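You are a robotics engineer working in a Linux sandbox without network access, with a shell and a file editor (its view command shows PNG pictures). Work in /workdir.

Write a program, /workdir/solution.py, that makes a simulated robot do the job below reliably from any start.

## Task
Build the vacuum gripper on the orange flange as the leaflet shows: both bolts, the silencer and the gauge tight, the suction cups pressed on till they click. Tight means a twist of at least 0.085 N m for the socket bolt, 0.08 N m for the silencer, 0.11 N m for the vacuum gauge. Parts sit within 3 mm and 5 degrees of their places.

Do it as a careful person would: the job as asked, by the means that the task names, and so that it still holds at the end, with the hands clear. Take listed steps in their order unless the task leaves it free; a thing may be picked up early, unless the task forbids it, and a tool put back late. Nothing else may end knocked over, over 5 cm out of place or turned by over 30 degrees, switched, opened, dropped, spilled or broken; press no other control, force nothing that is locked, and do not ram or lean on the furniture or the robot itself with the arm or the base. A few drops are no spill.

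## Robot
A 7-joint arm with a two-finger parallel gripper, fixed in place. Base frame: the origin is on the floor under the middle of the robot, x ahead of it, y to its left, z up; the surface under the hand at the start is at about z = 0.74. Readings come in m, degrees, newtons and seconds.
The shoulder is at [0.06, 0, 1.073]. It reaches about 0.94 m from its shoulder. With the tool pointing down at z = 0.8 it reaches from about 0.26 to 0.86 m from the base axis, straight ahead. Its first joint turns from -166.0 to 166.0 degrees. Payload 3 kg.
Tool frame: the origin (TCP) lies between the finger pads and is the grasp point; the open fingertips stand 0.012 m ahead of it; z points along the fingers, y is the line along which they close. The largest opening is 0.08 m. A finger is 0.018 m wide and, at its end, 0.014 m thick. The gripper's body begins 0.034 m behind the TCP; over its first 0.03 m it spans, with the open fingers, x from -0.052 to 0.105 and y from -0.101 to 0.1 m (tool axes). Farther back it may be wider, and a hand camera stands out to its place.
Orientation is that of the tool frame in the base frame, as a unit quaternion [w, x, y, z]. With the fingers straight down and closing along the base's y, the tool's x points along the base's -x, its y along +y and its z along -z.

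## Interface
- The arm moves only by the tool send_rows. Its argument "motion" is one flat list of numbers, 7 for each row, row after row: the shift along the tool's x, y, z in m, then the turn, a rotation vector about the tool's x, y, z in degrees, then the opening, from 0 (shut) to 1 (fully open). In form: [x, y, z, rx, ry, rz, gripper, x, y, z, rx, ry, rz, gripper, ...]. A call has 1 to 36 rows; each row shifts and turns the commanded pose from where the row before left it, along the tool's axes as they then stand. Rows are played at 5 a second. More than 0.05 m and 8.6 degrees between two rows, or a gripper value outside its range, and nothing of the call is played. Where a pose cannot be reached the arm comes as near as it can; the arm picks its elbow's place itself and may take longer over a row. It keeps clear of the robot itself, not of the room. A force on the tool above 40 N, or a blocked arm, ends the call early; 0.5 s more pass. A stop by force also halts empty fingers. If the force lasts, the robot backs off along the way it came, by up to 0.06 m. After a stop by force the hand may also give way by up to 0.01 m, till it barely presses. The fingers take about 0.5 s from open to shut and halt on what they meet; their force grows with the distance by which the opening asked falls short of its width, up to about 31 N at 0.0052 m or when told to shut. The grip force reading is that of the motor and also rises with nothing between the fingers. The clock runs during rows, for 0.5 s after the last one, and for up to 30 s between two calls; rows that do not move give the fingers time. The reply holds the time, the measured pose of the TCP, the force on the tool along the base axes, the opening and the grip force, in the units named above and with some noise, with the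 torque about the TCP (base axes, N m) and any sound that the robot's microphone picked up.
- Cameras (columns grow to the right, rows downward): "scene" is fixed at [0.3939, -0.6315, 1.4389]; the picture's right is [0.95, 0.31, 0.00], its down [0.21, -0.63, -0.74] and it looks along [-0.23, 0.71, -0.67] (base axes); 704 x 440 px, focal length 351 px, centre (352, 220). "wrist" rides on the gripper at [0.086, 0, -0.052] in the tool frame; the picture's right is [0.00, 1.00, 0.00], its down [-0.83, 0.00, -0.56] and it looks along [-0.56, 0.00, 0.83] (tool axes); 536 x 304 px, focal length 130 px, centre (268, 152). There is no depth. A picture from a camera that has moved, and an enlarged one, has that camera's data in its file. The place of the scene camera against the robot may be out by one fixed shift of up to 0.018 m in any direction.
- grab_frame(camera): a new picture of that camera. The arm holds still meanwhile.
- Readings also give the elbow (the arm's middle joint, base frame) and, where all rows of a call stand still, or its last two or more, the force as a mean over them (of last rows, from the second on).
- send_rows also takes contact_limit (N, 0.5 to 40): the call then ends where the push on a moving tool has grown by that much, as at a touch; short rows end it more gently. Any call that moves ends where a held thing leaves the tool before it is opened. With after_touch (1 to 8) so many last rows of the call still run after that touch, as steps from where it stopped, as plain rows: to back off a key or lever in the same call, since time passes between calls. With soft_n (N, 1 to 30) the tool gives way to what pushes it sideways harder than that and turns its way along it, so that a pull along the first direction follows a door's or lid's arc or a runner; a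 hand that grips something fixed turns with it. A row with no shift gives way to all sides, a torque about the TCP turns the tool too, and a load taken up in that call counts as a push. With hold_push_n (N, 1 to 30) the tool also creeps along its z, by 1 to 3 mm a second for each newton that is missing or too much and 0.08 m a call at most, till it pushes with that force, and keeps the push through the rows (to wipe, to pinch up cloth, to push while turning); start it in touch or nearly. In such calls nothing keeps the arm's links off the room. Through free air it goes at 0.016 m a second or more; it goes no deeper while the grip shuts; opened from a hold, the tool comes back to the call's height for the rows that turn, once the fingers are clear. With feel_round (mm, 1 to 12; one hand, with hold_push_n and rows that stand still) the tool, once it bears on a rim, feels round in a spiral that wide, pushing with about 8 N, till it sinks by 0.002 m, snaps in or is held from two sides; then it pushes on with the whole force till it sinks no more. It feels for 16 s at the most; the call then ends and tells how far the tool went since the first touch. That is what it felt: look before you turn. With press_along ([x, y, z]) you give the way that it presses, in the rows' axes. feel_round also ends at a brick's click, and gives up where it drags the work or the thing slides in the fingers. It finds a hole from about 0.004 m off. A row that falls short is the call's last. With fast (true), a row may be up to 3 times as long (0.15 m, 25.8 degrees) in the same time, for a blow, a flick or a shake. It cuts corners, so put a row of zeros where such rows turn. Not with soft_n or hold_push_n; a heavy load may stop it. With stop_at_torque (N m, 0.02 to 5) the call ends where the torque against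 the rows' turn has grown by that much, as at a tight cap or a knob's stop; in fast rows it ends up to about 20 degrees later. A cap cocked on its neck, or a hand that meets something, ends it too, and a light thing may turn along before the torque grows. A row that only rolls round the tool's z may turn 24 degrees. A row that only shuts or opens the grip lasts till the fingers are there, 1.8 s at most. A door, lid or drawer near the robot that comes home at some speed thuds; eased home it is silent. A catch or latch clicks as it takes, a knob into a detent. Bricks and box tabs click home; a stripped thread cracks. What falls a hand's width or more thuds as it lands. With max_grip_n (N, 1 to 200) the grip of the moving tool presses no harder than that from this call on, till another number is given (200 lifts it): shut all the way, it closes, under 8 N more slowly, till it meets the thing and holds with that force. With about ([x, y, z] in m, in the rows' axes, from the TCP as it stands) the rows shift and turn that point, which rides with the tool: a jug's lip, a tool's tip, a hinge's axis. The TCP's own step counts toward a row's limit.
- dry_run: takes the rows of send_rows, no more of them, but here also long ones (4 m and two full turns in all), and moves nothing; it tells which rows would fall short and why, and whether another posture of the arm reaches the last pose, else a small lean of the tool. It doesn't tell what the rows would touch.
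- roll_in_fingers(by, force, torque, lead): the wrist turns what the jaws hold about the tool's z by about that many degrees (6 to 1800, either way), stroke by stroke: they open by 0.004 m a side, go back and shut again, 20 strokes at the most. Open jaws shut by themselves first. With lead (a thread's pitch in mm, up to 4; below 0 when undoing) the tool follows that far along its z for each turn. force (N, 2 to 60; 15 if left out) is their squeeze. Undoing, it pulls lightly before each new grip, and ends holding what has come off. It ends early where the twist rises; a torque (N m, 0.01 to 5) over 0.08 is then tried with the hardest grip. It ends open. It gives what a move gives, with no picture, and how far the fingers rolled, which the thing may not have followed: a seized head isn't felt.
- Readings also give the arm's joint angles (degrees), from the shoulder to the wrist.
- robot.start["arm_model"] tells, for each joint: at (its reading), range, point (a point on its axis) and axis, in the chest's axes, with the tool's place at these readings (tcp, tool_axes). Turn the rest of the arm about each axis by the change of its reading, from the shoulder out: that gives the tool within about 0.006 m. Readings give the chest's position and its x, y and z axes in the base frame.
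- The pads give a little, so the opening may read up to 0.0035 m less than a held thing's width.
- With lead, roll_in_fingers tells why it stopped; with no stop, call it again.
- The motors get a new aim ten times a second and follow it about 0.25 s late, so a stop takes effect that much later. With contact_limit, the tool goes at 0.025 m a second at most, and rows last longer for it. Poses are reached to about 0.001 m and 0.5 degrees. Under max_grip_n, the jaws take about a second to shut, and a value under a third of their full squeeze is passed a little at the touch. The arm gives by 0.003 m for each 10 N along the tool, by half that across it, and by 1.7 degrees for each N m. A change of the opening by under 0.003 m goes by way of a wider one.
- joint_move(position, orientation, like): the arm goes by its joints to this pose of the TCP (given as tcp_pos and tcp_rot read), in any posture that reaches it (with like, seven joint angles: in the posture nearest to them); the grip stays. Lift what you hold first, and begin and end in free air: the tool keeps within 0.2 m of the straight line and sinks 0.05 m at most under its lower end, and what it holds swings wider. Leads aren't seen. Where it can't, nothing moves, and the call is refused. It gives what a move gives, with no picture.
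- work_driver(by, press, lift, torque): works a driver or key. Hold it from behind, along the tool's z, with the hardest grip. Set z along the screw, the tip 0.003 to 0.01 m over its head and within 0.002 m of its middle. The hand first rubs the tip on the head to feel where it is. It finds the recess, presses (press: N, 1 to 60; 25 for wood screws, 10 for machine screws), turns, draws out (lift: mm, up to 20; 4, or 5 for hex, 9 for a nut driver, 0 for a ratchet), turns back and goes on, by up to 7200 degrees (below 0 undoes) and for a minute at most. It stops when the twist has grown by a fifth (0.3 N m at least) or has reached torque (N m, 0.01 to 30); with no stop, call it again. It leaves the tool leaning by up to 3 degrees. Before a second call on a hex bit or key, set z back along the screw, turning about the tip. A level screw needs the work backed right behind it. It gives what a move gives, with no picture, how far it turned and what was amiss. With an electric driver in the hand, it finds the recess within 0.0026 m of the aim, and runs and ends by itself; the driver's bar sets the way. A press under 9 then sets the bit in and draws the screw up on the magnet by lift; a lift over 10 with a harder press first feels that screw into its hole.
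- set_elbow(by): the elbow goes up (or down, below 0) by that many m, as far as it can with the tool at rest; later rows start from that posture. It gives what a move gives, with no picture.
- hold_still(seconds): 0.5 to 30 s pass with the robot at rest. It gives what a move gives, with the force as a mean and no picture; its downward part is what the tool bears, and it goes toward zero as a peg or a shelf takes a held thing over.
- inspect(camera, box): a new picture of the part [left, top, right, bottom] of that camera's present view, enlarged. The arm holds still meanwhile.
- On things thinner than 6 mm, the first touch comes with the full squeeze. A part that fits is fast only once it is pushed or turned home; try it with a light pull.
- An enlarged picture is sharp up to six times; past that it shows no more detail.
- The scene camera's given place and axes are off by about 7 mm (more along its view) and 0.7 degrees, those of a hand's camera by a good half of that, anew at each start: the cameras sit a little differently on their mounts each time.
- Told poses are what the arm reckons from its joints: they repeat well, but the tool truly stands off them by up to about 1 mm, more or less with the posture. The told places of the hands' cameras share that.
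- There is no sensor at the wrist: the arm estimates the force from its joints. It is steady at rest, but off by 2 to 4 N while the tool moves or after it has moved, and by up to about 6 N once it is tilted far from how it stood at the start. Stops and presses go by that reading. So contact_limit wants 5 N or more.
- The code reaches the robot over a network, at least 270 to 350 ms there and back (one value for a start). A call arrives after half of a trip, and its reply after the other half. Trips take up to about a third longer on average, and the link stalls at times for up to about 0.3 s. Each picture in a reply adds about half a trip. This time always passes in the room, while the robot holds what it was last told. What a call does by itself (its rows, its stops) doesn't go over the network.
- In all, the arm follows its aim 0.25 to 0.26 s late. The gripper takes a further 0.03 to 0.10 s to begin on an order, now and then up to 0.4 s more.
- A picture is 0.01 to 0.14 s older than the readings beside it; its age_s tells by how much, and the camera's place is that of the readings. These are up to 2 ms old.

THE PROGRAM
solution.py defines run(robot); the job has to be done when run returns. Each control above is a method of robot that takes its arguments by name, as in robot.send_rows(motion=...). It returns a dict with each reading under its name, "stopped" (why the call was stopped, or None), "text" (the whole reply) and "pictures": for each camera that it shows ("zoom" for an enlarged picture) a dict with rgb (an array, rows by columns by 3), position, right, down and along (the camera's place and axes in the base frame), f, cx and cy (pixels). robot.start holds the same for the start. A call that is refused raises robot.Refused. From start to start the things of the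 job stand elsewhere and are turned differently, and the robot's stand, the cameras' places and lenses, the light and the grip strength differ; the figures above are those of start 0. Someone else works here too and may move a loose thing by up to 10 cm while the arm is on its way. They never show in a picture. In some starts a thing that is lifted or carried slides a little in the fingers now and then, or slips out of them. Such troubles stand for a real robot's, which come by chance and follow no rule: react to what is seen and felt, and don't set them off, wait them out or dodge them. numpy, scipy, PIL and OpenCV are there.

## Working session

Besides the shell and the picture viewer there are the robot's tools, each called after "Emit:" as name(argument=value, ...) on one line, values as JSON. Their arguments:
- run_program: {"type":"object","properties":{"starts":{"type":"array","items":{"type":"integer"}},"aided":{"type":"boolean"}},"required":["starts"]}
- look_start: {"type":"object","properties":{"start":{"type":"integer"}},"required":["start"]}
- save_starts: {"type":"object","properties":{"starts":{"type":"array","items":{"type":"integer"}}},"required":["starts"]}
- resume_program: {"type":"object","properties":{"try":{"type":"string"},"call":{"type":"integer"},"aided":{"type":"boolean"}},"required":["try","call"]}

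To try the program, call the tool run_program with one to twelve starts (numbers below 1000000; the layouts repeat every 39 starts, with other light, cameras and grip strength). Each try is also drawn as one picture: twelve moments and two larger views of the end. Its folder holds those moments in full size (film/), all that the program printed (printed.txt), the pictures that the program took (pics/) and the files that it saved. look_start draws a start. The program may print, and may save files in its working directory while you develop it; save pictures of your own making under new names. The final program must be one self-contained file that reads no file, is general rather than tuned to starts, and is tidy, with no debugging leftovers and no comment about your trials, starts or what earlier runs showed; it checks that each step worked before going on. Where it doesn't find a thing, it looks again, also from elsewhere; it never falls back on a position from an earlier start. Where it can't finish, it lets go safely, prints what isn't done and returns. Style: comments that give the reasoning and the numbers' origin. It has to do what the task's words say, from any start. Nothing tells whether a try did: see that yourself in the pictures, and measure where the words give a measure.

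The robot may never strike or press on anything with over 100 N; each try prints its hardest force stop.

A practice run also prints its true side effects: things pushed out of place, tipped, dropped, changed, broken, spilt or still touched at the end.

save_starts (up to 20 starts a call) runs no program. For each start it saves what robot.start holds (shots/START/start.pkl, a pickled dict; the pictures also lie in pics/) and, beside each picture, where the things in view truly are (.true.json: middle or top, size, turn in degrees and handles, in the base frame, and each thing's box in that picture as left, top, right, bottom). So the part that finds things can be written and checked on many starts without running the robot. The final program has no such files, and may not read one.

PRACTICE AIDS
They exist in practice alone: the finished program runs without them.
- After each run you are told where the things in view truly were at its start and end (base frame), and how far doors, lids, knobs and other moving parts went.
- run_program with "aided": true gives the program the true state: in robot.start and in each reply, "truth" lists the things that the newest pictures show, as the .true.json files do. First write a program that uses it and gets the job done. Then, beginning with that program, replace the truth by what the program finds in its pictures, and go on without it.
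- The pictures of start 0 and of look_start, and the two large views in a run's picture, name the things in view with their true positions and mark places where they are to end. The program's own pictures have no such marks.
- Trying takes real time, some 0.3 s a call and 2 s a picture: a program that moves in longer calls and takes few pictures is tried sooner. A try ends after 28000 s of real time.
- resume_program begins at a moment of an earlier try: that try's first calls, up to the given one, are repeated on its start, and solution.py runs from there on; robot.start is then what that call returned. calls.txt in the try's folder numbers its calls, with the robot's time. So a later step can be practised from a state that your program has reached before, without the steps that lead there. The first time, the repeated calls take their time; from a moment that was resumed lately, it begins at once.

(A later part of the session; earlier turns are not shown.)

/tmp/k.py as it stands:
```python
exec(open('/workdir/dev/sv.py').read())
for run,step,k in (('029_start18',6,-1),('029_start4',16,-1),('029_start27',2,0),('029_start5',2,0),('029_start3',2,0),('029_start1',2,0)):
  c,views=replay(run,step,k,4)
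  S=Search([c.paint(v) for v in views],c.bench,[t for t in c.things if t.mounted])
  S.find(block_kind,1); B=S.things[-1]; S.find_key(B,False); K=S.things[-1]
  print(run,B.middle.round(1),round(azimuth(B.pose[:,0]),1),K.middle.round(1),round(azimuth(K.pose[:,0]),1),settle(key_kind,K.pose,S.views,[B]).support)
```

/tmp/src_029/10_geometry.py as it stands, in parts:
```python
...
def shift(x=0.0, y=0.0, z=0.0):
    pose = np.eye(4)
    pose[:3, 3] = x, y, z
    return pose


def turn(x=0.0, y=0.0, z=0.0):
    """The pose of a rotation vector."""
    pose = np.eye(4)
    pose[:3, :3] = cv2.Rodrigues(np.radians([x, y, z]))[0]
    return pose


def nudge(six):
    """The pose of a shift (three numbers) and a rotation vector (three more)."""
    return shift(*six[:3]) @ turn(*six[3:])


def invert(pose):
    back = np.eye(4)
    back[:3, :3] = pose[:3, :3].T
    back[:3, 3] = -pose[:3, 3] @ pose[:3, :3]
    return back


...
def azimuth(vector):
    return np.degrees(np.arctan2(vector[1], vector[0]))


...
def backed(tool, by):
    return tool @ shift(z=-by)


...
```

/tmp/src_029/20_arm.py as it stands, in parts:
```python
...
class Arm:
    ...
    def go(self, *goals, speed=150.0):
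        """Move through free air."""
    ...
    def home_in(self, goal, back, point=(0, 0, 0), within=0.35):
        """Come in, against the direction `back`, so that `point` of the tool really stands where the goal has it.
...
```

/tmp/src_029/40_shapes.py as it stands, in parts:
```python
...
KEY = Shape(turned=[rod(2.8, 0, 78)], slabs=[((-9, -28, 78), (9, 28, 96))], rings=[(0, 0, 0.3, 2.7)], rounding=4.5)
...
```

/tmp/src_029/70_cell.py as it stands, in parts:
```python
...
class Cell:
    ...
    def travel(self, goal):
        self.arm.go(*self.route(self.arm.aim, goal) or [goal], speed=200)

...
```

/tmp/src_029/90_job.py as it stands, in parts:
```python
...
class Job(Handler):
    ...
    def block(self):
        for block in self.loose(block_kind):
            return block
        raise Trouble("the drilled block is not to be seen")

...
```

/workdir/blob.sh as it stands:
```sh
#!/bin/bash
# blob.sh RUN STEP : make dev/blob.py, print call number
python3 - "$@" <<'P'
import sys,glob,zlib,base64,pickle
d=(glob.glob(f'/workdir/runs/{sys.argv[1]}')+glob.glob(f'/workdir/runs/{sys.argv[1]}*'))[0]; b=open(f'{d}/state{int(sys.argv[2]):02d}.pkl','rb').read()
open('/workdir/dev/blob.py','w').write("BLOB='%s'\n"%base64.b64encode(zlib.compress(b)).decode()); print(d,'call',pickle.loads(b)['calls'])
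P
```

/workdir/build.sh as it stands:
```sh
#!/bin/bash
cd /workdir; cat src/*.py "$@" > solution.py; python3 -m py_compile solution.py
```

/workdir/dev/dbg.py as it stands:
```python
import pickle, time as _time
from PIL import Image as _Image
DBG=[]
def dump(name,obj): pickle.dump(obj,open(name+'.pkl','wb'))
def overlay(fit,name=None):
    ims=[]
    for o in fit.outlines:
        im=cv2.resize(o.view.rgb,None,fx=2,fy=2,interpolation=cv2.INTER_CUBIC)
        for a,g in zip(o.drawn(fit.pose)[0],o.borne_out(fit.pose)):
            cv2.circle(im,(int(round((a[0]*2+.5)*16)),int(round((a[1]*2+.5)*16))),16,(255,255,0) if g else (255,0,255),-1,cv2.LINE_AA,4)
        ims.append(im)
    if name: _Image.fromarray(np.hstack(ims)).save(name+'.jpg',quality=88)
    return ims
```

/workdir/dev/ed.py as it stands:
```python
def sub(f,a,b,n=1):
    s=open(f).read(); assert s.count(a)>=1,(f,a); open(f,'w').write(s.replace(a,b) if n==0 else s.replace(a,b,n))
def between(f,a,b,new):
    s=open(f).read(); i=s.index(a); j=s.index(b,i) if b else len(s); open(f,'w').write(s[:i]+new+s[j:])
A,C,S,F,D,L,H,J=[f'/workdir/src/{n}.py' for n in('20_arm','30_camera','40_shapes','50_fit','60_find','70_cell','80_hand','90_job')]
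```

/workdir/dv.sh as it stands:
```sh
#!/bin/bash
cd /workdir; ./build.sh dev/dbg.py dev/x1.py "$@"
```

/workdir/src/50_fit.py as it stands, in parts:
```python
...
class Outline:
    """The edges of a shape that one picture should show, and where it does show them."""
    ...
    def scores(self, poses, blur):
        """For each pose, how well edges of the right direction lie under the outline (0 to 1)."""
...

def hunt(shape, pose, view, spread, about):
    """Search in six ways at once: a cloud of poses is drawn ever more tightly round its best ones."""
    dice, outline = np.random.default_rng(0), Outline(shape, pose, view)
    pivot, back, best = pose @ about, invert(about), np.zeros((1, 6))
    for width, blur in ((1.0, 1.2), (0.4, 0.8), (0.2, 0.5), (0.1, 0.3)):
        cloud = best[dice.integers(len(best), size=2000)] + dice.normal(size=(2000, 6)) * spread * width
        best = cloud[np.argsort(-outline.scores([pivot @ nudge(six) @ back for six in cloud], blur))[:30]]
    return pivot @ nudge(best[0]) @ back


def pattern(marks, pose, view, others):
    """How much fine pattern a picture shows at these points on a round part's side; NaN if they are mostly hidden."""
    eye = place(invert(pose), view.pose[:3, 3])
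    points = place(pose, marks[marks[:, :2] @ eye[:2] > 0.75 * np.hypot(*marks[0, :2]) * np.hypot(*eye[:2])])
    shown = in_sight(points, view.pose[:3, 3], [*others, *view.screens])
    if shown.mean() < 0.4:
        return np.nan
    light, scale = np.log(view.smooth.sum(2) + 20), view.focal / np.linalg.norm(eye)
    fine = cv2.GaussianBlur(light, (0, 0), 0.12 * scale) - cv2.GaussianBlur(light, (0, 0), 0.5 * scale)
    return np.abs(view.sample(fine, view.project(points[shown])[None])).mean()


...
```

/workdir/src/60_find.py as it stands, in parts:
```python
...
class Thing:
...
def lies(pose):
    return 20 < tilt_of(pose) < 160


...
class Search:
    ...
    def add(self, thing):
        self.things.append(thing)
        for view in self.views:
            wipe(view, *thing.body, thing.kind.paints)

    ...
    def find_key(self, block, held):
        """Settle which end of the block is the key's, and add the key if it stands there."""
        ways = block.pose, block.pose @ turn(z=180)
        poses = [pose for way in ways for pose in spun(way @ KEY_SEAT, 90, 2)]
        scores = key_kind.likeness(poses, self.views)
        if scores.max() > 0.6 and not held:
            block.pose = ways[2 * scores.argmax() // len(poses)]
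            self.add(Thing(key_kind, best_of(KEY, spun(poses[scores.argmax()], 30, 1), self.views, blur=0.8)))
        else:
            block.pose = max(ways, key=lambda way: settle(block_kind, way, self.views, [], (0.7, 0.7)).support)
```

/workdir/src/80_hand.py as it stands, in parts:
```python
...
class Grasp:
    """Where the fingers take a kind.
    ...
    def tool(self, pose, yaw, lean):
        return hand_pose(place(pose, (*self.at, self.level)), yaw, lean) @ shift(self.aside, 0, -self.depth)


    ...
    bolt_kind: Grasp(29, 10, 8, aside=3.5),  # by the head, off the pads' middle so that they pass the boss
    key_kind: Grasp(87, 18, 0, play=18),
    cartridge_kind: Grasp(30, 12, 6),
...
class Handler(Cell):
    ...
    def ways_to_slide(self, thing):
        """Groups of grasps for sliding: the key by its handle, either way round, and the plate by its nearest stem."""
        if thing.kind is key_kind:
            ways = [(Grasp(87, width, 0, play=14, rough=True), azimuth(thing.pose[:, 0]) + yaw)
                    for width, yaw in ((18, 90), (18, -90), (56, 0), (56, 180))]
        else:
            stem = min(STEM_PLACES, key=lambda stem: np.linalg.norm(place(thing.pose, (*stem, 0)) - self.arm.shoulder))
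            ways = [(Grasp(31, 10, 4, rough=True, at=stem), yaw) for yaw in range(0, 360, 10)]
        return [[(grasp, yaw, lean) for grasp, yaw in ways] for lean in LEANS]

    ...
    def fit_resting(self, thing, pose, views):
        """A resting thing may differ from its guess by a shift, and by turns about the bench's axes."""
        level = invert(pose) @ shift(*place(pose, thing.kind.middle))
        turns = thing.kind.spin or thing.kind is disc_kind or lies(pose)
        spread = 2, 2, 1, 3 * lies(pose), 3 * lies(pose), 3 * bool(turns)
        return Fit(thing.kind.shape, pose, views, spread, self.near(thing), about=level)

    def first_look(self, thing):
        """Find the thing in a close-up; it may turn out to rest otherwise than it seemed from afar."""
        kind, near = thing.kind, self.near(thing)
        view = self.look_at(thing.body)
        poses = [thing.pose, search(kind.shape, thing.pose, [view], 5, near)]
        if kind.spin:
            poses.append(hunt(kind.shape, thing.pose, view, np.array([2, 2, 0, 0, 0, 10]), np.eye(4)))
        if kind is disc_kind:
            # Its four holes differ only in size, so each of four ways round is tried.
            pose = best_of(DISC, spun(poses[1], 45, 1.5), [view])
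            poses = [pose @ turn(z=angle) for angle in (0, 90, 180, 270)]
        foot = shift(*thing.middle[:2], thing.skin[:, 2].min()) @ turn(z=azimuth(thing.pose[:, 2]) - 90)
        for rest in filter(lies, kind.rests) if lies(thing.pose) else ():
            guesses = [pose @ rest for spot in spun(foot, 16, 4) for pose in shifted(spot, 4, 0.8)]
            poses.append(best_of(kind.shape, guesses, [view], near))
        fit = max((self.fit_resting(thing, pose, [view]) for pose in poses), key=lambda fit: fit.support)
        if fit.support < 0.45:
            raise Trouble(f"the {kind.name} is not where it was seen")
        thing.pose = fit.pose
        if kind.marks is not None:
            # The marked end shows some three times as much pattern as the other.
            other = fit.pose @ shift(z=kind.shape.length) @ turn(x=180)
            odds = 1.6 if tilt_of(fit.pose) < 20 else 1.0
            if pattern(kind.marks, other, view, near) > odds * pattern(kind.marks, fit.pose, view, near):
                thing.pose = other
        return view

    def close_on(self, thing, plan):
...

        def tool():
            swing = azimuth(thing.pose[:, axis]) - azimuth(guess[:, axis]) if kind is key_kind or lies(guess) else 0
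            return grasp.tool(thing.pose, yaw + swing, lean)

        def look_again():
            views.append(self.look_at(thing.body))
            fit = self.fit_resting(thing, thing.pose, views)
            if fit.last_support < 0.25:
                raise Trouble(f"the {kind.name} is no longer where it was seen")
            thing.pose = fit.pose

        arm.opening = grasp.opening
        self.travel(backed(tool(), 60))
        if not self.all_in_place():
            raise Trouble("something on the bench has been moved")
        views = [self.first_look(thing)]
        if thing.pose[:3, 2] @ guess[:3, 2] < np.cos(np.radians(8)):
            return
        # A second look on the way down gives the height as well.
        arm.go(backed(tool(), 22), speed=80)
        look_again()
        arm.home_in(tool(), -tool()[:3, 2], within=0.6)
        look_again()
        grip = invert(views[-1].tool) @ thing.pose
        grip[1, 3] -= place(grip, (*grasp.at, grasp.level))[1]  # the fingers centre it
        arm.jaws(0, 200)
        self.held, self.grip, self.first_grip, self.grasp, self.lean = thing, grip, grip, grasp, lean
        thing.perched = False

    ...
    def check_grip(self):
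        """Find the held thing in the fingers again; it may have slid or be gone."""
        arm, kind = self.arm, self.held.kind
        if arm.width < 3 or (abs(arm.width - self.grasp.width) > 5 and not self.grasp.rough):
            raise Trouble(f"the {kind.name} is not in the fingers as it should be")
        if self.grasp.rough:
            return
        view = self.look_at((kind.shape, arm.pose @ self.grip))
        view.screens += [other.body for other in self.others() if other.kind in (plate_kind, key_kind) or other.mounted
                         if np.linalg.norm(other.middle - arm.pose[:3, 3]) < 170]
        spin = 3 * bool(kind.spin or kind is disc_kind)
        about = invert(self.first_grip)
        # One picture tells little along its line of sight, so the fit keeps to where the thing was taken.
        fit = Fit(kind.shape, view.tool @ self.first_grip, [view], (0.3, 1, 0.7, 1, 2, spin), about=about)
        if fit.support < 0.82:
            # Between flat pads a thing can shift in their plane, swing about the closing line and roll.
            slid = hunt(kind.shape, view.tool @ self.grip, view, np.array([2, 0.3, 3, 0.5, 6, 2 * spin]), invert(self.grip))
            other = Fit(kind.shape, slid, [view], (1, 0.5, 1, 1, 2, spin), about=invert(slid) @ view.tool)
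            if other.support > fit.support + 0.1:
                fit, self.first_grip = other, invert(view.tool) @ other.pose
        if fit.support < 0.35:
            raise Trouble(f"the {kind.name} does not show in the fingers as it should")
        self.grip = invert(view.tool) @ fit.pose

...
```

```bash
cd /workdir; cat > /tmp/e.py <<'E'
exec(open('/workdir/dev/ed.py').read())
between(F,'def hunt(','def pattern(','''def hunt(shape, pose, views, spread, about=np.eye(4), others=()):
    """Search in six ways at once: a cloud of poses is drawn ever more tightly round its best ones."""
    dice, outlines = np.random.default_rng(0), [Outline(shape, pose, view, others) for view in views]
    pivot, back, best = pose @ about, invert(about), np.zeros((1, 6))
    for width, blur in ((1.0, 1.2), (0.4, 0.8), (0.2, 0.5), (0.1, 0.3)):
        cloud = best[dice.integers(len(best), size=2000)] + dice.normal(size=(2000, 6)) * spread * width
        poses = [pivot @ nudge(six) @ back for six in cloud]
        best = cloud[np.argsort(-sum(outline.scores(poses, blur) for outline in outlines))[:30]]
    return pivot @ nudge(best[0]) @ back


''')
sub(H,'hunt(kind.shape, view.tool @ self.grip, view, np.array([2, 0.3, 3, 0.5, 6, 2 * spin]), invert(self.grip))','hunt(kind.shape, view.tool @ self.grip, [view], (2, 0.3, 3, 0.5, 6, 2 * spin), invert(self.grip))')
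sub(H,'''            poses.append(hunt(kind.shape, thing.pose, view, np.array([2, 2, 0, 0, 0, 10]), np.eye(4)))''','''            poses.append(hunt(kind.shape, thing.pose, [view], (1.5, 1.5, 0, *[3 * (kind is key_kind)] * 2, 8), others=near))''')
sub(H,'''        spread = 2, 2, 1, 3 * lies(pose), 3 * lies(pose), 3 * bool(turns)
''','''        slant = 3 * (lies(pose) or thing.kind is key_kind)
        spread = 2, 2, 1, slant, slant, 3 * bool(turns)
''')
between(D,'''        if scores.max() > 0.6 and not held''','''        else:
            block.pose = max(''','''        if scores.max() > 0.4 and not held:
            block.pose = ways[2 * scores.argmax() // len(poses)]
            # The hole's play lets it lean by up to 6 degrees.
            self.add(Thing(key_kind, hunt(KEY, poses[scores.argmax()], self.views, (0.5, 0.5, 0, 4, 4, 15), others=[block.body])))
''')
between(H,'''        def tool():
            swing =''','''        def look_again():''','''        def gripped():
            """The thing's pose once the fingers have shut, and the tool's."""
            swing = azimuth(thing.pose[:, axis]) - azimuth(guess[:, axis]) if kind is key_kind or lies(guess) else 0
            if kind is not key_kind:
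                return thing.pose, grasp.tool(thing.pose, yaw + swing, lean)
            # A key that leans in its hole is set upright across the pads; along them the hand leans with it.
            foot = shift(*thing.pose[:3, 3]) @ turn(z=yaw + swing)
            slant = np.degrees(np.arcsin(foot[:3, 0] @ thing.pose[:3, 2]))
            pose = foot @ turn(y=slant) @ turn(z=azimuth(guess[:, 0]) - yaw)
            return pose, grasp.tool(pose, yaw + swing, lean - slant)

''')
sub(H,'self.travel(backed(tool(), 60))','self.travel(backed(gripped()[1], 60))')
sub(H,'arm.go(backed(tool(), 22), speed=80)','arm.go(backed(gripped()[1], 22), speed=80)')
sub(H,'''        arm.home_in(tool(), -tool()[:3, 2], within=0.6)
        look_again()
        grip = invert(views[-1].tool) @ thing.pose
''','''        _, tool = gripped()
        arm.home_in(tool, -tool[:3, 2], within=0.6)
        look_again()
        grip = invert(views[-1].tool) @ gripped()[0]
''')
sub(H,'Grasp(87, 18, 0, play=18)','Grasp(87, 18, 0, play=28)')
sub(H,'Grasp(87, width, 0, play=14, rough=True)','Grasp(87, width, 0, play=24, rough=True)')
E
python3 /tmp/e.py; sed -i 's/round(azimuth(K.pose\[:,0\]),1),settle.*/round(azimuth(K.pose[:,0]),1),round(tilt_of(K.pose),1))/' /tmp/k.py; python3 /tmp/k.py; ./blob.sh 029_start4 16; ./dv.sh dev/blob.py
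```

```text
029_start18 [732.  353.  750.8] -62.5 [756.3 312.  792.6] -52.4 5.4
029_start4 [675.  470.4 751.2] -59.0 [697.8 427.  793.1] -28.1 4.7
029_start27 [719.8 438.8 751.5] -24.3 [765.5 418.3 793.5] -24.8 0.6
029_start5 [333.9 709.1 751.3] -33.8 [375.5 681.3 793.3] -34.8 0.6
029_start3 [ 421.1 -614.   751.5] -134.8 [ 386.  -649.1  793.5] -134.8 0.1
029_start1 [711.3 320.1 751. ] -40.0 [749.7 288.1 793. ] -40.2 0.3
/workdir/runs/029_start4 call 636
```

Emit:
resume_program(try="029_start4", call=636)

```text
start 4: the program ran to its end; ended at 1491 s after 37 calls; force stops 0; side effects: none; picture: runs/030_start4/film.png
truly, at the start (base frame, m): adapter disc middle [0.455, 0.428, 0.747], turned 157.0 degrees; gripper plate middle [0.285, 0.752, 0.764], turned 119.0 degrees; ejector cartridge middle [0.462, 0.599, 0.758], turned 83.0 degrees; socket bolt middle [0.664, 0.436, 0.756], turned -27.0 degrees; silencer middle [0.591, 0.506, 0.753], turned 27.0 degrees; vacuum gauge middle [0.386, 0.625, 0.753], turned 18.0 degrees; suction cup middle [0.55, 0.608, 0.753], turned -124.0 degrees; suction cup middle [0.813, 0.327, 0.753], turned -172.0 degrees; suction cup middle [0.617, 0.561, 0.753], turned 128.0 degrees; suction cup middle [0.555, 0.266, 0.753], turned 91.0 degrees
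truly, at the end (base frame, m): gripper plate middle [0.509, 0.53, 0.827], turned -45.0 degrees; silencer middle [0.509, 0.53, 0.837], turned -41.0 degrees; vacuum gauge middle [0.541, 0.499, 0.85], turned 35.0 degrees; suction cup middle [0.539, 0.461, 0.857], turned 174.0 degrees; suction cup middle [0.479, 0.599, 0.857], turned 40.0 degrees; suction cup middle [0.44, 0.56, 0.857], turned -17.0 degrees; suction cup middle [0.579, 0.501, 0.857], turned 63.0 degrees; hex key middle [0.756, 0.479, 0.793], turned -28.0 degrees; leaflet middle [0.762, 0.694, 0.873], turned -43.0 degrees; gauge stand middle [0.474, 0.672, 0.745], turned -45.0 degrees; drilled block middle [0.716, 0.509, 0.751], turned -34.0 degrees; peg board middle [0.612, 0.35, 0.747], turned -45.0 degrees
The gripper is built.
```

```bash
cd /workdir; ./dv.sh; python3 -c "import ast;ast.parse(open('solution.py').read())"; grep -c BLOB= solution.py; cp -r src /tmp/src_031
```

```text
0
```

Emit:
run_program(starts=[18,20,21,22,23,24,25,26,28,29,30,31])

```text
start 18: the program ran to its end; ended at 916 s after 509 calls; force stops 0; side effects: none; picture: runs/031_start18/film.png
truly, at the start (base frame, m): adapter disc middle [0.425, 0.477, 0.747], turned 81.0 degrees; gripper plate middle [0.403, 0.73, 0.764], turned 142.0 degrees; ejector cartridge middle [0.82, 0.245, 0.758], turned -146.0 degrees; silencer middle [0.8, 0.454, 0.753], turned 84.0 degrees; vacuum gauge middle [0.468, 0.353, 0.753], turned 143.0 degrees; suction cup middle [0.769, 0.151, 0.753], turned -15.0 degrees; suction cup middle [0.522, 0.324, 0.753], turned -99.0 degrees; suction cup middle [0.655, 0.513, 0.753], turned 50.0 degrees; suction cup middle [0.604, 0.239, 0.753], turned 102.0 degrees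; peg board middle [0.682, 0.279, 0.747], turned -45.0 degrees
truly, at the end (base frame, m): gripper plate middle [0.58, 0.46, 0.827], turned -45.0 degrees; ejector cartridge middle [0.82, 0.245, 0.758], turned -146.0 degrees; socket bolt middle [0.593, 0.446, 0.805], turned 165.0 degrees; socket bolt middle [0.566, 0.473, 0.805], turned -23.0 degrees; silencer middle [0.252, 0.601, 0.753], turned -65.0 degrees; vacuum gauge middle [0.468, 0.353, 0.753], turned 143.0 degrees; suction cup middle [0.769, 0.151, 0.753], turned -15.0 degrees; suction cup middle [0.522, 0.324, 0.753], turned -99.0 degrees; suction cup middle [0.357, 0.5, 0.753], turned 27.0 degrees; suction cup middle [0.604, 0.239, 0.753], turned 102.0 degrees; hex key middle [0.754, 0.311, 0.793], turned -53.0 degrees; drilled block middle [0.732, 0.352, 0.751], turned -63.0 degrees; peg board middle [0.682, 0.279, 0.747], turned -45.0 degrees
putting in bolt 2: the hand cannot get at the socket bolt
tightening bolt 1: the hand cannot get hold of the hex key
tightening bolt 1: the hand cannot get hold of the hex key
tightening bolt 1: the hand cannot get hold of the hex key
tightening bolt 1: the hand cannot get hold of the hex key
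tightening bolt 1: the hand cannot get hold of the hex key
tightening bolt 1: the hand cannot get hold of the hex key
Not done: tightening bolt 1, tightening bolt 2, putting the key back, the ejector cartridge, the silencer, the vacuum gauge, suction cup 1, suction cup 2, suction cup 3, suction cup 4, putting the block back

start 20: the program ran to its end; ended at 647 s after 423 calls; force stops 0; side effects: none; picture: runs/031_start20/film.png
truly, at the start (base frame, m): adapter disc middle [0.388, 0.414, 0.747], turned 177.0 degrees; gripper plate middle [0.267, 0.703, 0.764], turned 81.0 degrees; ejector cartridge middle [0.341, 0.575, 0.758], turned -138.0 degrees; socket bolt middle [0.443, 0.318, 0.756], turned 64.0 degrees; silencer middle [0.704, 0.43, 0.753], turned 128.0 degrees; vacuum gauge middle [0.492, 0.661, 0.753], turned -154.0 degrees; suction cup middle [0.505, 0.234, 0.753], turned 13.0 degrees; suction cup middle [0.749, 0.313, 0.753], turned 101.0 degrees; suction cup middle [0.461, 0.295, 0.753], turned 78.0 degrees; suction cup middle [0.633, 0.208, 0.753], turned 114.0 degrees; hex key middle [0.624, 0.404, 0.793], turned -44.0 degrees; peg board middle [0.54, 0.327, 0.747], turned -35.0 degrees; drilled block middle [0.588, 0.439, 0.751], turned -44.0 degrees
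truly, at the end (base frame, m): gripper plate middle [0.438, 0.531, 0.828], turned -45.0 degrees; ejector cartridge middle [0.341, 0.575, 0.758], turned -138.0 degrees; silencer middle [0.704, 0.43, 0.753], turned 128.0 degrees; vacuum gauge middle [0.492, 0.661, 0.753], turned -154.0 degrees; suction cup middle [0.505, 0.234, 0.753], turned 13.0 degrees; suction cup middle [0.749, 0.313, 0.753], turned 101.0 degrees; suction cup middle [0.461, 0.295, 0.753], turned 78.0 degrees; suction cup middle [0.633, 0.208, 0.753], turned 114.0 degrees; drilled block middle [0.588, 0.439, 0.751], turned -44.0 degrees; hex key middle [0.439, 0.517, 0.832], turned -88.0 degrees; peg board middle [0.54, 0.327, 0.747], turned -35.0 degrees; leaflet middle [0.686, 0.697, 0.873], turned -38.0 degrees
tightening bolt 1: the hex key is not in the fingers as it should be
tightening bolt 1: the hand cannot get hold of the hex key
tightening bolt 1: the hand cannot get hold of the hex key
tightening bolt 1: the hand cannot get hold of the hex key
tightening bolt 1: the hand cannot get hold of the hex key
tightening bolt 1: the hand cannot get hold of the hex key
Not done: tightening bolt 1, tightening bolt 2, putting the key back, the ejector cartridge, the silencer, the vacuum gauge, suction cup 1, suction cup 2, suction cup 3, suction cup 4, putting the block back

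start 21: the program ran to its end; ended at 1223 s after 561 calls; force stops 0; side effects: none; picture: runs/031_start21/film.png
truly, at the start (base frame, m): adapter disc middle [0.566, 0.121, 0.747], turned -128.0 degrees; gripper plate middle [0.731, 0.291, 0.764], turned -64.0 degrees; ejector cartridge middle [0.849, 0.09, 0.758], turned 29.0 degrees; silencer middle [0.592, -0.007, 0.753], turned 116.0 degrees; vacuum gauge middle [0.551, 0.294, 0.753], turned 113.0 degrees; suction cup middle [0.666, 0.143, 0.753], turned -43.0 degrees; suction cup middle [0.563, -0.175, 0.753], turned -125.0 degrees; suction cup middle [0.514, -0.011, 0.753], turned 94.0 degrees; suction cup middle [0.557, -0.261, 0.753], turned -6.0 degrees; peg board middle [0.63, -0.185, 0.747], turned -90.0 degrees; hex key middle [0.747, -0.228, 0.793], turned -85.0 degrees; drilled block middle [0.743, -0.178, 0.751], turned -85.0 degrees
truly, at the end (base frame, m): gripper plate middle [0.685, 0.015, 0.827], turned -91.0 degrees; socket bolt middle [0.685, -0.004, 0.801], turned 47.0 degrees; socket bolt middle [0.685, 0.034, 0.801], turned 159.0 degrees; silencer middle [0.685, 0.015, 0.837], turned 142.0 degrees; vacuum gauge middle [0.684, -0.03, 0.85], turned 117.0 degrees; suction cup middle [0.714, 0.084, 0.857], turned -136.0 degrees; suction cup middle [0.712, -0.055, 0.857], turned -151.0 degrees; suction cup middle [0.656, -0.054, 0.857], turned 96.0 degrees; suction cup middle [0.658, 0.085, 0.857], turned 37.0 degrees; gauge stand middle [0.76, 0.14, 0.745], turned -90.0 degrees; hex key middle [0.747, -0.227, 0.793], turned -86.0 degrees; drilled block middle [0.742, -0.178, 0.751], turned -86.0 degrees; peg board middle [0.63, -0.185, 0.747], turned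 -90.0 degrees; leaflet middle [0.992, 0.051, 0.873], turned -89.0 degrees
the adapter disc: the adapter disc is not where it was seen
The gripper is built.

start 22: the program ran to its end; ended at 1198 s after 510 calls; force stops 0; side effects: none; picture: runs/031_start22/film.png
truly, at the start (base frame, m): adapter disc middle [0.37, 0.617, 0.747], turned 41.0 degrees; gripper plate middle [0.328, 0.809, 0.764], turned -6.0 degrees; ejector cartridge middle [0.584, 0.622, 0.758], turned -89.0 degrees; socket bolt middle [0.414, 0.535, 0.756], turned -80.0 degrees; socket bolt middle [0.485, 0.316, 0.756], turned -14.0 degrees; silencer middle [0.364, 0.497, 0.753], turned 119.0 degrees; vacuum gauge middle [0.43, 0.442, 0.753], turned -1.0 degrees; suction cup middle [0.499, 0.588, 0.761], turned 50.0 degrees; suction cup middle [0.622, 0.249, 0.753], turned 162.0 degrees; suction cup middle [0.536, 0.684, 0.753], turned 61.0 degrees; suction cup middle [0.479, 0.413, 0.753], turned 136.0 degrees
truly, at the end (base frame, m): gripper plate middle [0.509, 0.53, 0.827], turned -45.0 degrees; socket bolt middle [0.523, 0.517, 0.801], turned 167.0 degrees; socket bolt middle [0.496, 0.544, 0.801], turned -155.0 degrees; silencer middle [0.509, 0.53, 0.837], turned 136.0 degrees; vacuum gauge middle [0.541, 0.498, 0.85], turned 48.0 degrees; suction cup middle [0.44, 0.56, 0.857], turned 7.0 degrees; suction cup middle [0.539, 0.461, 0.857], turned -172.0 degrees; suction cup middle [0.48, 0.6, 0.857], turned -115.0 degrees; suction cup middle [0.578, 0.5, 0.857], turned 92.0 degrees; gauge stand middle [0.474, 0.672, 0.745], turned -45.0 degrees; hex key middle [0.686, 0.474, 0.793], turned -45.0 degrees; drilled block middle [0.651, 0.509, 0.751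], turned -46.0 degrees; peg board middle [0.612, 0.35, 0.747], turned -45.0 degrees; leaflet middle [0.754, 0.685, 0.873], turned -50.0 degrees
The gripper is built.

start 23: the program ran to its end; ended at 1159 s after 494 calls; force stops 0; side effects: none; picture: runs/031_start23/film.png
truly, at the start (base frame, m): adapter disc middle [0.328, 0.422, 0.747], turned 28.0 degrees; gripper plate middle [0.344, 0.614, 0.764], turned -121.0 degrees; ejector cartridge middle [0.462, 0.551, 0.758], turned -67.0 degrees; socket bolt middle [0.462, 0.342, 0.756], turned -6.0 degrees; socket bolt middle [0.571, 0.246, 0.756], turned 159.0 degrees; silencer middle [0.636, 0.153, 0.753], turned -82.0 degrees; vacuum gauge middle [0.481, 0.307, 0.753], turned -132.0 degrees; suction cup middle [0.824, 0.196, 0.753], turned 18.0 degrees; suction cup middle [0.607, 0.519, 0.753], turned -108.0 degrees; suction cup middle [0.665, 0.456, 0.753], turned -55.0 degrees; suction cup middle [0.528, 0.273, 0.753], turned 79.0 degrees; gauge stand middle [0.474, 0.601, 0.745], turned -45.0 degrees; peg board middle [0.612, 0.279, 0.747], turned -45.0 degrees
truly, at the end (base frame, m): gripper plate middle [0.509, 0.46, 0.827], turned -45.0 degrees; socket bolt middle [0.522, 0.446, 0.801], turned -17.0 degrees; socket bolt middle [0.496, 0.473, 0.801], turned 16.0 degrees; silencer middle [0.509, 0.46, 0.837], turned -47.0 degrees; vacuum gauge middle [0.541, 0.428, 0.85], turned -91.0 degrees; suction cup middle [0.44, 0.49, 0.857], turned 59.0 degrees; suction cup middle [0.48, 0.529, 0.857], turned 151.0 degrees; suction cup middle [0.579, 0.43, 0.857], turned -87.0 degrees; suction cup middle [0.539, 0.391, 0.857], turned 94.0 degrees; gauge stand middle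 [0.474, 0.601, 0.745], turned -45.0 degrees; peg board middle [0.612, 0.279, 0.747], turned -45.0 degrees; drilled block middle [0.672, 0.336, 0.751], turned -63.0 degrees; leaflet middle [0.668, 0.746, 0.873], turned -42.0 degrees
The gripper is built.

start 24: the program ran to its end; ended at 1268 s after 602 calls; force stops 0; side effects: none; picture: runs/031_start24/film.png
truly, at the start (base frame, m): adapter disc middle [0.388, 0.314, 0.747], turned -176.0 degrees; gripper plate middle [0.396, 0.477, 0.764], turned -43.0 degrees; ejector cartridge middle [0.653, 0.313, 0.758], turned -173.0 degrees; socket bolt middle [0.415, 0.621, 0.756], turned 88.0 degrees; silencer middle [0.298, 0.423, 0.753], turned -138.0 degrees; vacuum gauge middle [0.57, 0.526, 0.753], turned 130.0 degrees; suction cup middle [0.563, 0.123, 0.753], turned -8.0 degrees; suction cup middle [0.477, 0.251, 0.753], turned -34.0 degrees; suction cup middle [0.498, 0.342, 0.761], turned -50.0 degrees; suction cup middle [0.513, 0.203, 0.753], turned -40.0 degrees; gauge stand middle [0.474, 0.53, 0.745], turned -45.0 degrees
truly, at the end (base frame, m): gripper plate middle [0.509, 0.389, 0.827], turned -46.0 degrees; socket bolt middle [0.496, 0.402, 0.801], turned -86.0 degrees; socket bolt middle [0.522, 0.376, 0.801], turned 84.0 degrees; silencer middle [0.509, 0.389, 0.837], turned -154.0 degrees; vacuum gauge middle [0.541, 0.357, 0.85], turned 154.0 degrees; suction cup middle [0.538, 0.319, 0.857], turned 18.0 degrees; suction cup middle [0.578, 0.358, 0.857], turned -70.0 degrees; suction cup middle [0.48, 0.459, 0.857], turned -99.0 degrees; suction cup middle [0.44, 0.42, 0.857], turned 86.0 degrees; gauge stand middle [0.474, 0.53, 0.745], turned -45.0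 degrees; peg board middle [0.612, 0.209, 0.747], turned -45.0 degrees; leaflet middle [0.69, 0.636, 0.873], turned -38.0 degrees; hex key middle [0.764, 0.28, 0.793], turned -43.0 degrees; drilled block middle [0.728, 0.315, 0.751], turned -43.0 degrees
suction cup 2: the suction cup is no longer where it was seen
The gripper is built.

start 25: the program ran to its end; ended at 747 s after 482 calls; force stops 0; side effects: none; picture: runs/031_start25/film.png
truly, at the start (base frame, m): adapter disc middle [0.066, 0.626, 0.747], turned -172.0 degrees; gripper plate middle [0.11, 0.469, 0.764], turned 179.0 degrees; ejector cartridge middle [0.369, 0.662, 0.758], turned 145.0 degrees; silencer middle [0.645, 0.57, 0.753], turned 53.0 degrees; vacuum gauge middle [0.415, 0.645, 0.753], turned 136.0 degrees; suction cup middle [0.311, 0.652, 0.753], turned 125.0 degrees; suction cup middle [0.454, 0.388, 0.753], turned -129.0 degrees; suction cup middle [0.292, 0.381, 0.753], turned 136.0 degrees; suction cup middle [0.71, 0.387, 0.753], turned -108.0 degrees; gauge stand middle [0.21, 0.61, 0.745], turned 0.0 degrees
truly, at the end (base frame, m): gripper plate middle [0.335, 0.535, 0.828], turned 0.0 degrees; ejector cartridge middle [0.369, 0.662, 0.758], turned 145.0 degrees; silencer middle [0.645, 0.57, 0.753], turned 53.0 degrees; vacuum gauge middle [0.415, 0.645, 0.753], turned 136.0 degrees; suction cup middle [0.311, 0.652, 0.753], turned 125.0 degrees; suction cup middle [0.454, 0.388, 0.753], turned -129.0 degrees; suction cup middle [0.292, 0.381, 0.753], turned 136.0 degrees; suction cup middle [0.71, 0.387, 0.753], turned -108.0 degrees; hex key middle [0.58, 0.56, 0.793], turned 8.0 degrees; drilled block middle [0.526, 0.553, 0.751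], turned 7.0 degrees; peg board middle [0.535, 0.48, 0.747], turned 0.0 degrees
the gripper plate: the arm did not get where it was sent (stopped in row 9: the held thing left the tool; the commanded pose is now the measured one)
tightening bolt 1: the hex key is not in the fingers as it should be
tightening bolt 1: the hand cannot get hold of the hex key
tightening bolt 1: the hand cannot get hold of the hex key
tightening bolt 1: the hand cannot get hold of the hex key
tightening bolt 1: the hand cannot get hold of the hex key
tightening bolt 1: the hand cannot get hold of the hex key
Not done: tightening bolt 1, tightening bolt 2, putting the key back, the ejector cartridge, the silencer, the vacuum gauge, suction cup 1, suction cup 2, suction cup 3, suction cup 4, putting the block back

start 26: the program ran to its end; ended at 1285 s after 577 calls; force stops 0; side effects: none; picture: runs/031_start26/film.png
truly, at the start (base frame, m): adapter disc middle [0.43, 0.408, 0.747], turned -153.0 degrees; gripper plate middle [0.364, 0.602, 0.764], turned -118.0 degrees; ejector cartridge middle [0.719, 0.343, 0.758], turned -98.0 degrees; silencer middle [0.663, 0.528, 0.753], turned -172.0 degrees; vacuum gauge middle [0.473, 0.485, 0.753], turned -157.0 degrees; suction cup middle [0.772, 0.262, 0.753], turned -124.0 degrees; suction cup middle [0.673, 0.149, 0.753], turned 169.0 degrees; suction cup middle [0.5, 0.353, 0.753], turned 45.0 degrees; suction cup middle [0.561, 0.286, 0.753], turned 128.0 degrees; hex key middle [0.685, 0.375, 0.793], turned -54.0 degrees; peg board middle [0.647, 0.315, 0.747], turned -45.0 degrees
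truly, at the end (base frame, m): gripper plate middle [0.544, 0.495, 0.827], turned -45.0 degrees; socket bolt middle [0.558, 0.482, 0.801], turned 171.0 degrees; socket bolt middle [0.531, 0.508, 0.801], turned -21.0 degrees; silencer middle [0.544, 0.495, 0.837], turned 46.0 degrees; vacuum gauge middle [0.576, 0.463, 0.85], turned -9.0 degrees; suction cup middle [0.515, 0.564, 0.857], turned -90.0 degrees; suction cup middle [0.475, 0.525, 0.857], turned -149.0 degrees; suction cup middle [0.614, 0.466, 0.857], turned -9.0 degrees; suction cup middle [0.574, 0.426, 0.857], turned 143.0 degrees; gauge stand middle [0.509, 0.636, 0.745], turned -45.0 degrees; hex key middle [0.682, 0.374, 0.793], turned -55.0 degrees; drilled block middle [0.655, 0.415, 0.751], turned -55.0 degrees; peg board middle [0.647, 0.315, 0.747], turned -45.0 degrees; leaflet middle [0.758, 0.723, 0.873], turned -27.0 degrees
the vacuum gauge: the vacuum gauge is not where it was seen
The gripper is built.

start 28: the program ran to its end; ended at 1280 s after 581 calls; force stops 0; side effects: none; picture: runs/031_start28/film.png
truly, at the start (base frame, m): adapter disc middle [0.611, 0.561, 0.747], turned 169.0 degrees; gripper plate middle [0.361, 0.699, 0.764], turned -133.0 degrees; ejector cartridge middle [0.493, 0.582, 0.758], turned -1.0 degrees; socket bolt middle [0.489, 0.719, 0.756], turned 33.0 degrees; socket bolt middle [0.644, 0.429, 0.756], turned -21.0 degrees; silencer middle [0.378, 0.493, 0.753], turned 127.0 degrees; vacuum gauge middle [0.688, 0.509, 0.753], turned 96.0 degrees; suction cup middle [0.551, 0.43, 0.761], turned -87.0 degrees; suction cup middle [0.514, 0.372, 0.753], turned -8.0 degrees; suction cup middle [0.434, 0.393, 0.753],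 turned -50.0 degrees; suction cup middle [0.824, 0.277, 0.753], turned 20.0 degrees
truly, at the end (base frame, m): gripper plate middle [0.545, 0.495, 0.827], turned -45.0 degrees; socket bolt middle [0.531, 0.508, 0.801], turned 73.0 degrees; socket bolt middle [0.558, 0.482, 0.801], turned 127.0 degrees; silencer middle [0.545, 0.495, 0.837], turned 140.0 degrees; vacuum gauge middle [0.577, 0.463, 0.85], turned -13.0 degrees; suction cup middle [0.476, 0.525, 0.857], turned -114.0 degrees; suction cup middle [0.614, 0.465, 0.857], turned -46.0 degrees; suction cup middle [0.574, 0.426, 0.857], turned -52.0 degrees; suction cup middle [0.515, 0.564, 0.857], turned -170.0 degrees; gauge stand middle [0.509, 0.636, 0.745], turned -45.0 degrees; leaflet middle [0.654, 0.749, 0.873], turned -45.0 degrees; peg board middle [0.647, 0.315, 0.747], turned -45.0 degrees; drilled block middle [0.728, 0.354, 0.751], turned -35.0 degrees
suction cup 3: the arm did not get where it was sent (it is out of reach)
The gripper is built.

start 29: the program ran to its end; ended at 1266 s after 611 calls; force stops 0; side effects: none; picture: runs/031_start29/film.png
truly, at the start (base frame, m): adapter disc middle [0.488, 0.333, 0.747], turned -130.0 degrees; gripper plate middle [0.378, 0.484, 0.764], turned 78.0 degrees; ejector cartridge middle [0.644, 0.163, 0.758], turned -121.0 degrees; socket bolt middle [0.669, 0.117, 0.756], turned 11.0 degrees; silencer middle [0.714, 0.314, 0.753], turned -14.0 degrees; vacuum gauge middle [0.708, 0.416, 0.753], turned 56.0 degrees; suction cup middle [0.517, 0.538, 0.753], turned 134.0 degrees; suction cup middle [0.635, 0.453, 0.753], turned -123.0 degrees; suction cup middle [0.765, 0.217, 0.753], turned -163.0 degrees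; suction cup middle [0.564, 0.195, 0.753], turned 70.0 degrees; gauge stand middle [0.58, 0.495, 0.745], turned -45.0 degrees; peg board middle [0.718, 0.173, 0.747], turned -45.0 degrees
truly, at the end (base frame, m): gripper plate middle [0.615, 0.354, 0.827], turned -45.0 degrees; silencer middle [0.615, 0.354, 0.837], turned 66.0 degrees; vacuum gauge middle [0.647, 0.322, 0.85], turned -26.0 degrees; suction cup middle [0.586, 0.423, 0.857], turned 129.0 degrees; suction cup middle [0.684, 0.323, 0.857], turned -151.0 degrees; suction cup middle [0.546, 0.384, 0.857], turned -173.0 degrees; suction cup middle [0.644, 0.284, 0.857], turned 79.0 degrees; leaflet middle [0.88, 0.506, 0.873], turned -45.0 degrees; gauge stand middle [0.58, 0.495, 0.745], turned -45.0 degrees; hex key middle [0.868, 0.232, 0.793], turned -39.0 degrees; drilled block middle [0.829, 0.264, 0.751], turned -38.0 degrees; peg board middle [0.718, 0.173, 0.747], turned -45.0 degrees
tightening bolt 1: the hand cannot get hold of the hex key
The gripper is built.

start 30: the program ran to its end; ended at 1196 s after 502 calls; force stops 0; side effects: none; picture: runs/031_start30/film.png
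truly, at the start (base frame, m): adapter disc middle [0.343, 0.508, 0.747], turned -86.0 degrees; gripper plate middle [0.238, 0.652, 0.764], turned -33.0 degrees; ejector cartridge middle [0.551, 0.59, 0.758], turned -117.0 degrees; socket bolt middle [0.6, 0.534, 0.756], turned -97.0 degrees; silencer middle [0.587, 0.2, 0.753], turned -12.0 degrees; vacuum gauge middle [0.393, 0.458, 0.753], turned -138.0 degrees; suction cup middle [0.679, 0.344, 0.753], turned 131.0 degrees; suction cup middle [0.644, 0.5, 0.753], turned 5.0 degrees; suction cup middle [0.477, 0.505, 0.761], turned -147.0 degrees; suction cup middle [0.723, 0.496, 0.753], turned -124.0 degrees; hex key middle [0.643, 0.398, 0.793], turned -34.0 degrees; peg board middle [0.541, 0.35, 0.747], turned -45.0 degrees; gauge stand middle [0.403, 0.672, 0.745], turned -45.0 degrees
truly, at the end (base frame, m): gripper plate middle [0.438, 0.531, 0.827], turned -45.0 degrees; socket bolt middle [0.425, 0.544, 0.801], turned 18.0 degrees; silencer middle [0.438, 0.531, 0.837], turned 18.0 degrees; vacuum gauge middle [0.47, 0.499, 0.85], turned -72.0 degrees; suction cup middle [0.369, 0.56, 0.857], turned -153.0 degrees; suction cup middle [0.508, 0.501, 0.857], turned -15.0 degrees; suction cup middle [0.468, 0.461, 0.857], turned 148.0 degrees; suction cup middle [0.409, 0.6, 0.857], turned 79.0 degrees; gauge stand middle [0.403, 0.672, 0.745], turned -45.0 degrees; leaflet middle [0.607, 0.779, 0.873], turned -56.0 degrees; hex key middle [0.642, 0.396, 0.793], turned -33.0 degrees; drilled block middle [0.601, 0.425, 0.751], turned -34.0 degrees; peg board middle [0.541, 0.35, 0.747], turned -45.0 degrees
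The gripper is built.

start 31: the program ran to its end; ended at 1343 s after 608 calls; force stops 0; side effects: none; picture: runs/031_start31/film.png
truly, at the start (base frame, m): adapter disc middle [0.587, 0.091, 0.747], turned -9.0 degrees; gripper plate middle [0.785, 0.192, 0.764], turned 15.0 degrees; ejector cartridge middle [0.855, -0.034, 0.758], turned -117.0 degrees; silencer middle [0.58, -0.304, 0.753], turned 150.0 degrees; vacuum gauge middle [0.62, 0.166, 0.753], turned 169.0 degrees; suction cup middle [0.551, -0.103, 0.753], turned 35.0 degrees; suction cup middle [0.576, -0.237, 0.753], turned 157.0 degrees; suction cup middle [0.744, 0.092, 0.753], turned -81.0 degrees; suction cup middle [0.887, -0.23, 0.753], turned -53.0 degrees; peg board middle [0.68, -0.235, 0.747], turned -90.0 degrees; hex key middle [0.764, -0.259, 0.793], turned -95.0 degrees
truly, at the end (base frame, m): gripper plate middle [0.735, -0.035, 0.827], turned -90.0 degrees; socket bolt middle [0.735, -0.054, 0.801], turned 139.0 degrees; socket bolt middle [0.735, -0.016, 0.801], turned -46.0 degrees; silencer middle [0.735, -0.035, 0.837], turned 179.0 degrees; vacuum gauge middle [0.735, -0.08, 0.85], turned -173.0 degrees; suction cup middle [0.707, -0.105, 0.857], turned 42.0 degrees; suction cup middle [0.763, 0.035, 0.857], turned -166.0 degrees; suction cup middle [0.763, -0.105, 0.857], turned -179.0 degrees; suction cup middle [0.707, 0.035, 0.857], turned 62.0 degrees; gauge stand middle [0.81, 0.09, 0.745], turned -90.0 degrees; hex key middle [0.763, -0.259, 0.793], turned -96.0 degrees; drilled block middle [0.768, -0.209, 0.751], turned -96.0 degrees; peg board middle [0.68, -0.235, 0.747], turned -90.0 degrees; leaflet middle [1.046, -0.104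, 0.873], turned -89.0 degrees
suction cup 3: something on the bench has been moved
suction cup 4: the arm did not get where it was sent (stopped in row 15: the held thing left the tool; the commanded pose is now the measured one)
The gripper is built.
```

```bash
cd /workdir; ls; wc -l src/*.py; ls runs | tail -20; cat lg.sh; cat dv.sh; cat blob.sh
```

```text
__pycache__
blob.sh
build.sh
dev
dv.sh
last.sh
lg.sh
ov.py
pics
runs
shots
solution.py
src
start0
tl.py
   102 src/10_geometry.py
   161 src/20_arm.py
    70 src/30_camera.py
   165 src/40_shapes.py
   192 src/50_fit.py
   270 src/60_find.py
   192 src/70_cell.py
   390 src/80_hand.py
   421 src/90_job.py
  1963 total
029_start19
029_start20
029_start27
029_start3
029_start4
029_start5
029_start9
030_start4
031_start18
031_start20
031_start21
031_start22
031_start23
031_start24
031_start25
031_start26
031_start28
031_start29
031_start30
031_start31
#!/bin/bash
# lg.sh RUN : compact log
grep -v "^ o\|^     [a-z][a-z ]* \[\|^  home_in\|^> let_go\|^> bring" /workdir/runs/$1/log.txt | sed 's/tcp_pos: //; s/wrist_force/F/; s/moment: \[[^]]*\];//; s/grasp_force/g/; s/stopped in row [0-9]*: the force on the tool changed by as much a.*/touch/' | cut -c1-${2:-170}
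#!/bin/bash
cd /workdir; ./build.sh dev/dbg.py dev/x1.py "$@"
#!/bin/bash
# blob.sh RUN STEP : make dev/blob.py, print call number
python3 - "$@" <<'P'
import sys,glob,zlib,base64,pickle
d=(glob.glob(f'/workdir/runs/{sys.argv[1]}')+glob.glob(f'/workdir/runs/{sys.argv[1]}*'))[0]; b=open(f'{d}/state{int(sys.argv[2]):02d}.pkl','rb').read()
open('/workdir/dev/blob.py','w').write("BLOB='%s'\n"%base64.b64encode(zlib.compress(b)).decode()); print(d,'call',pickle.loads(b)['calls'])
P
```

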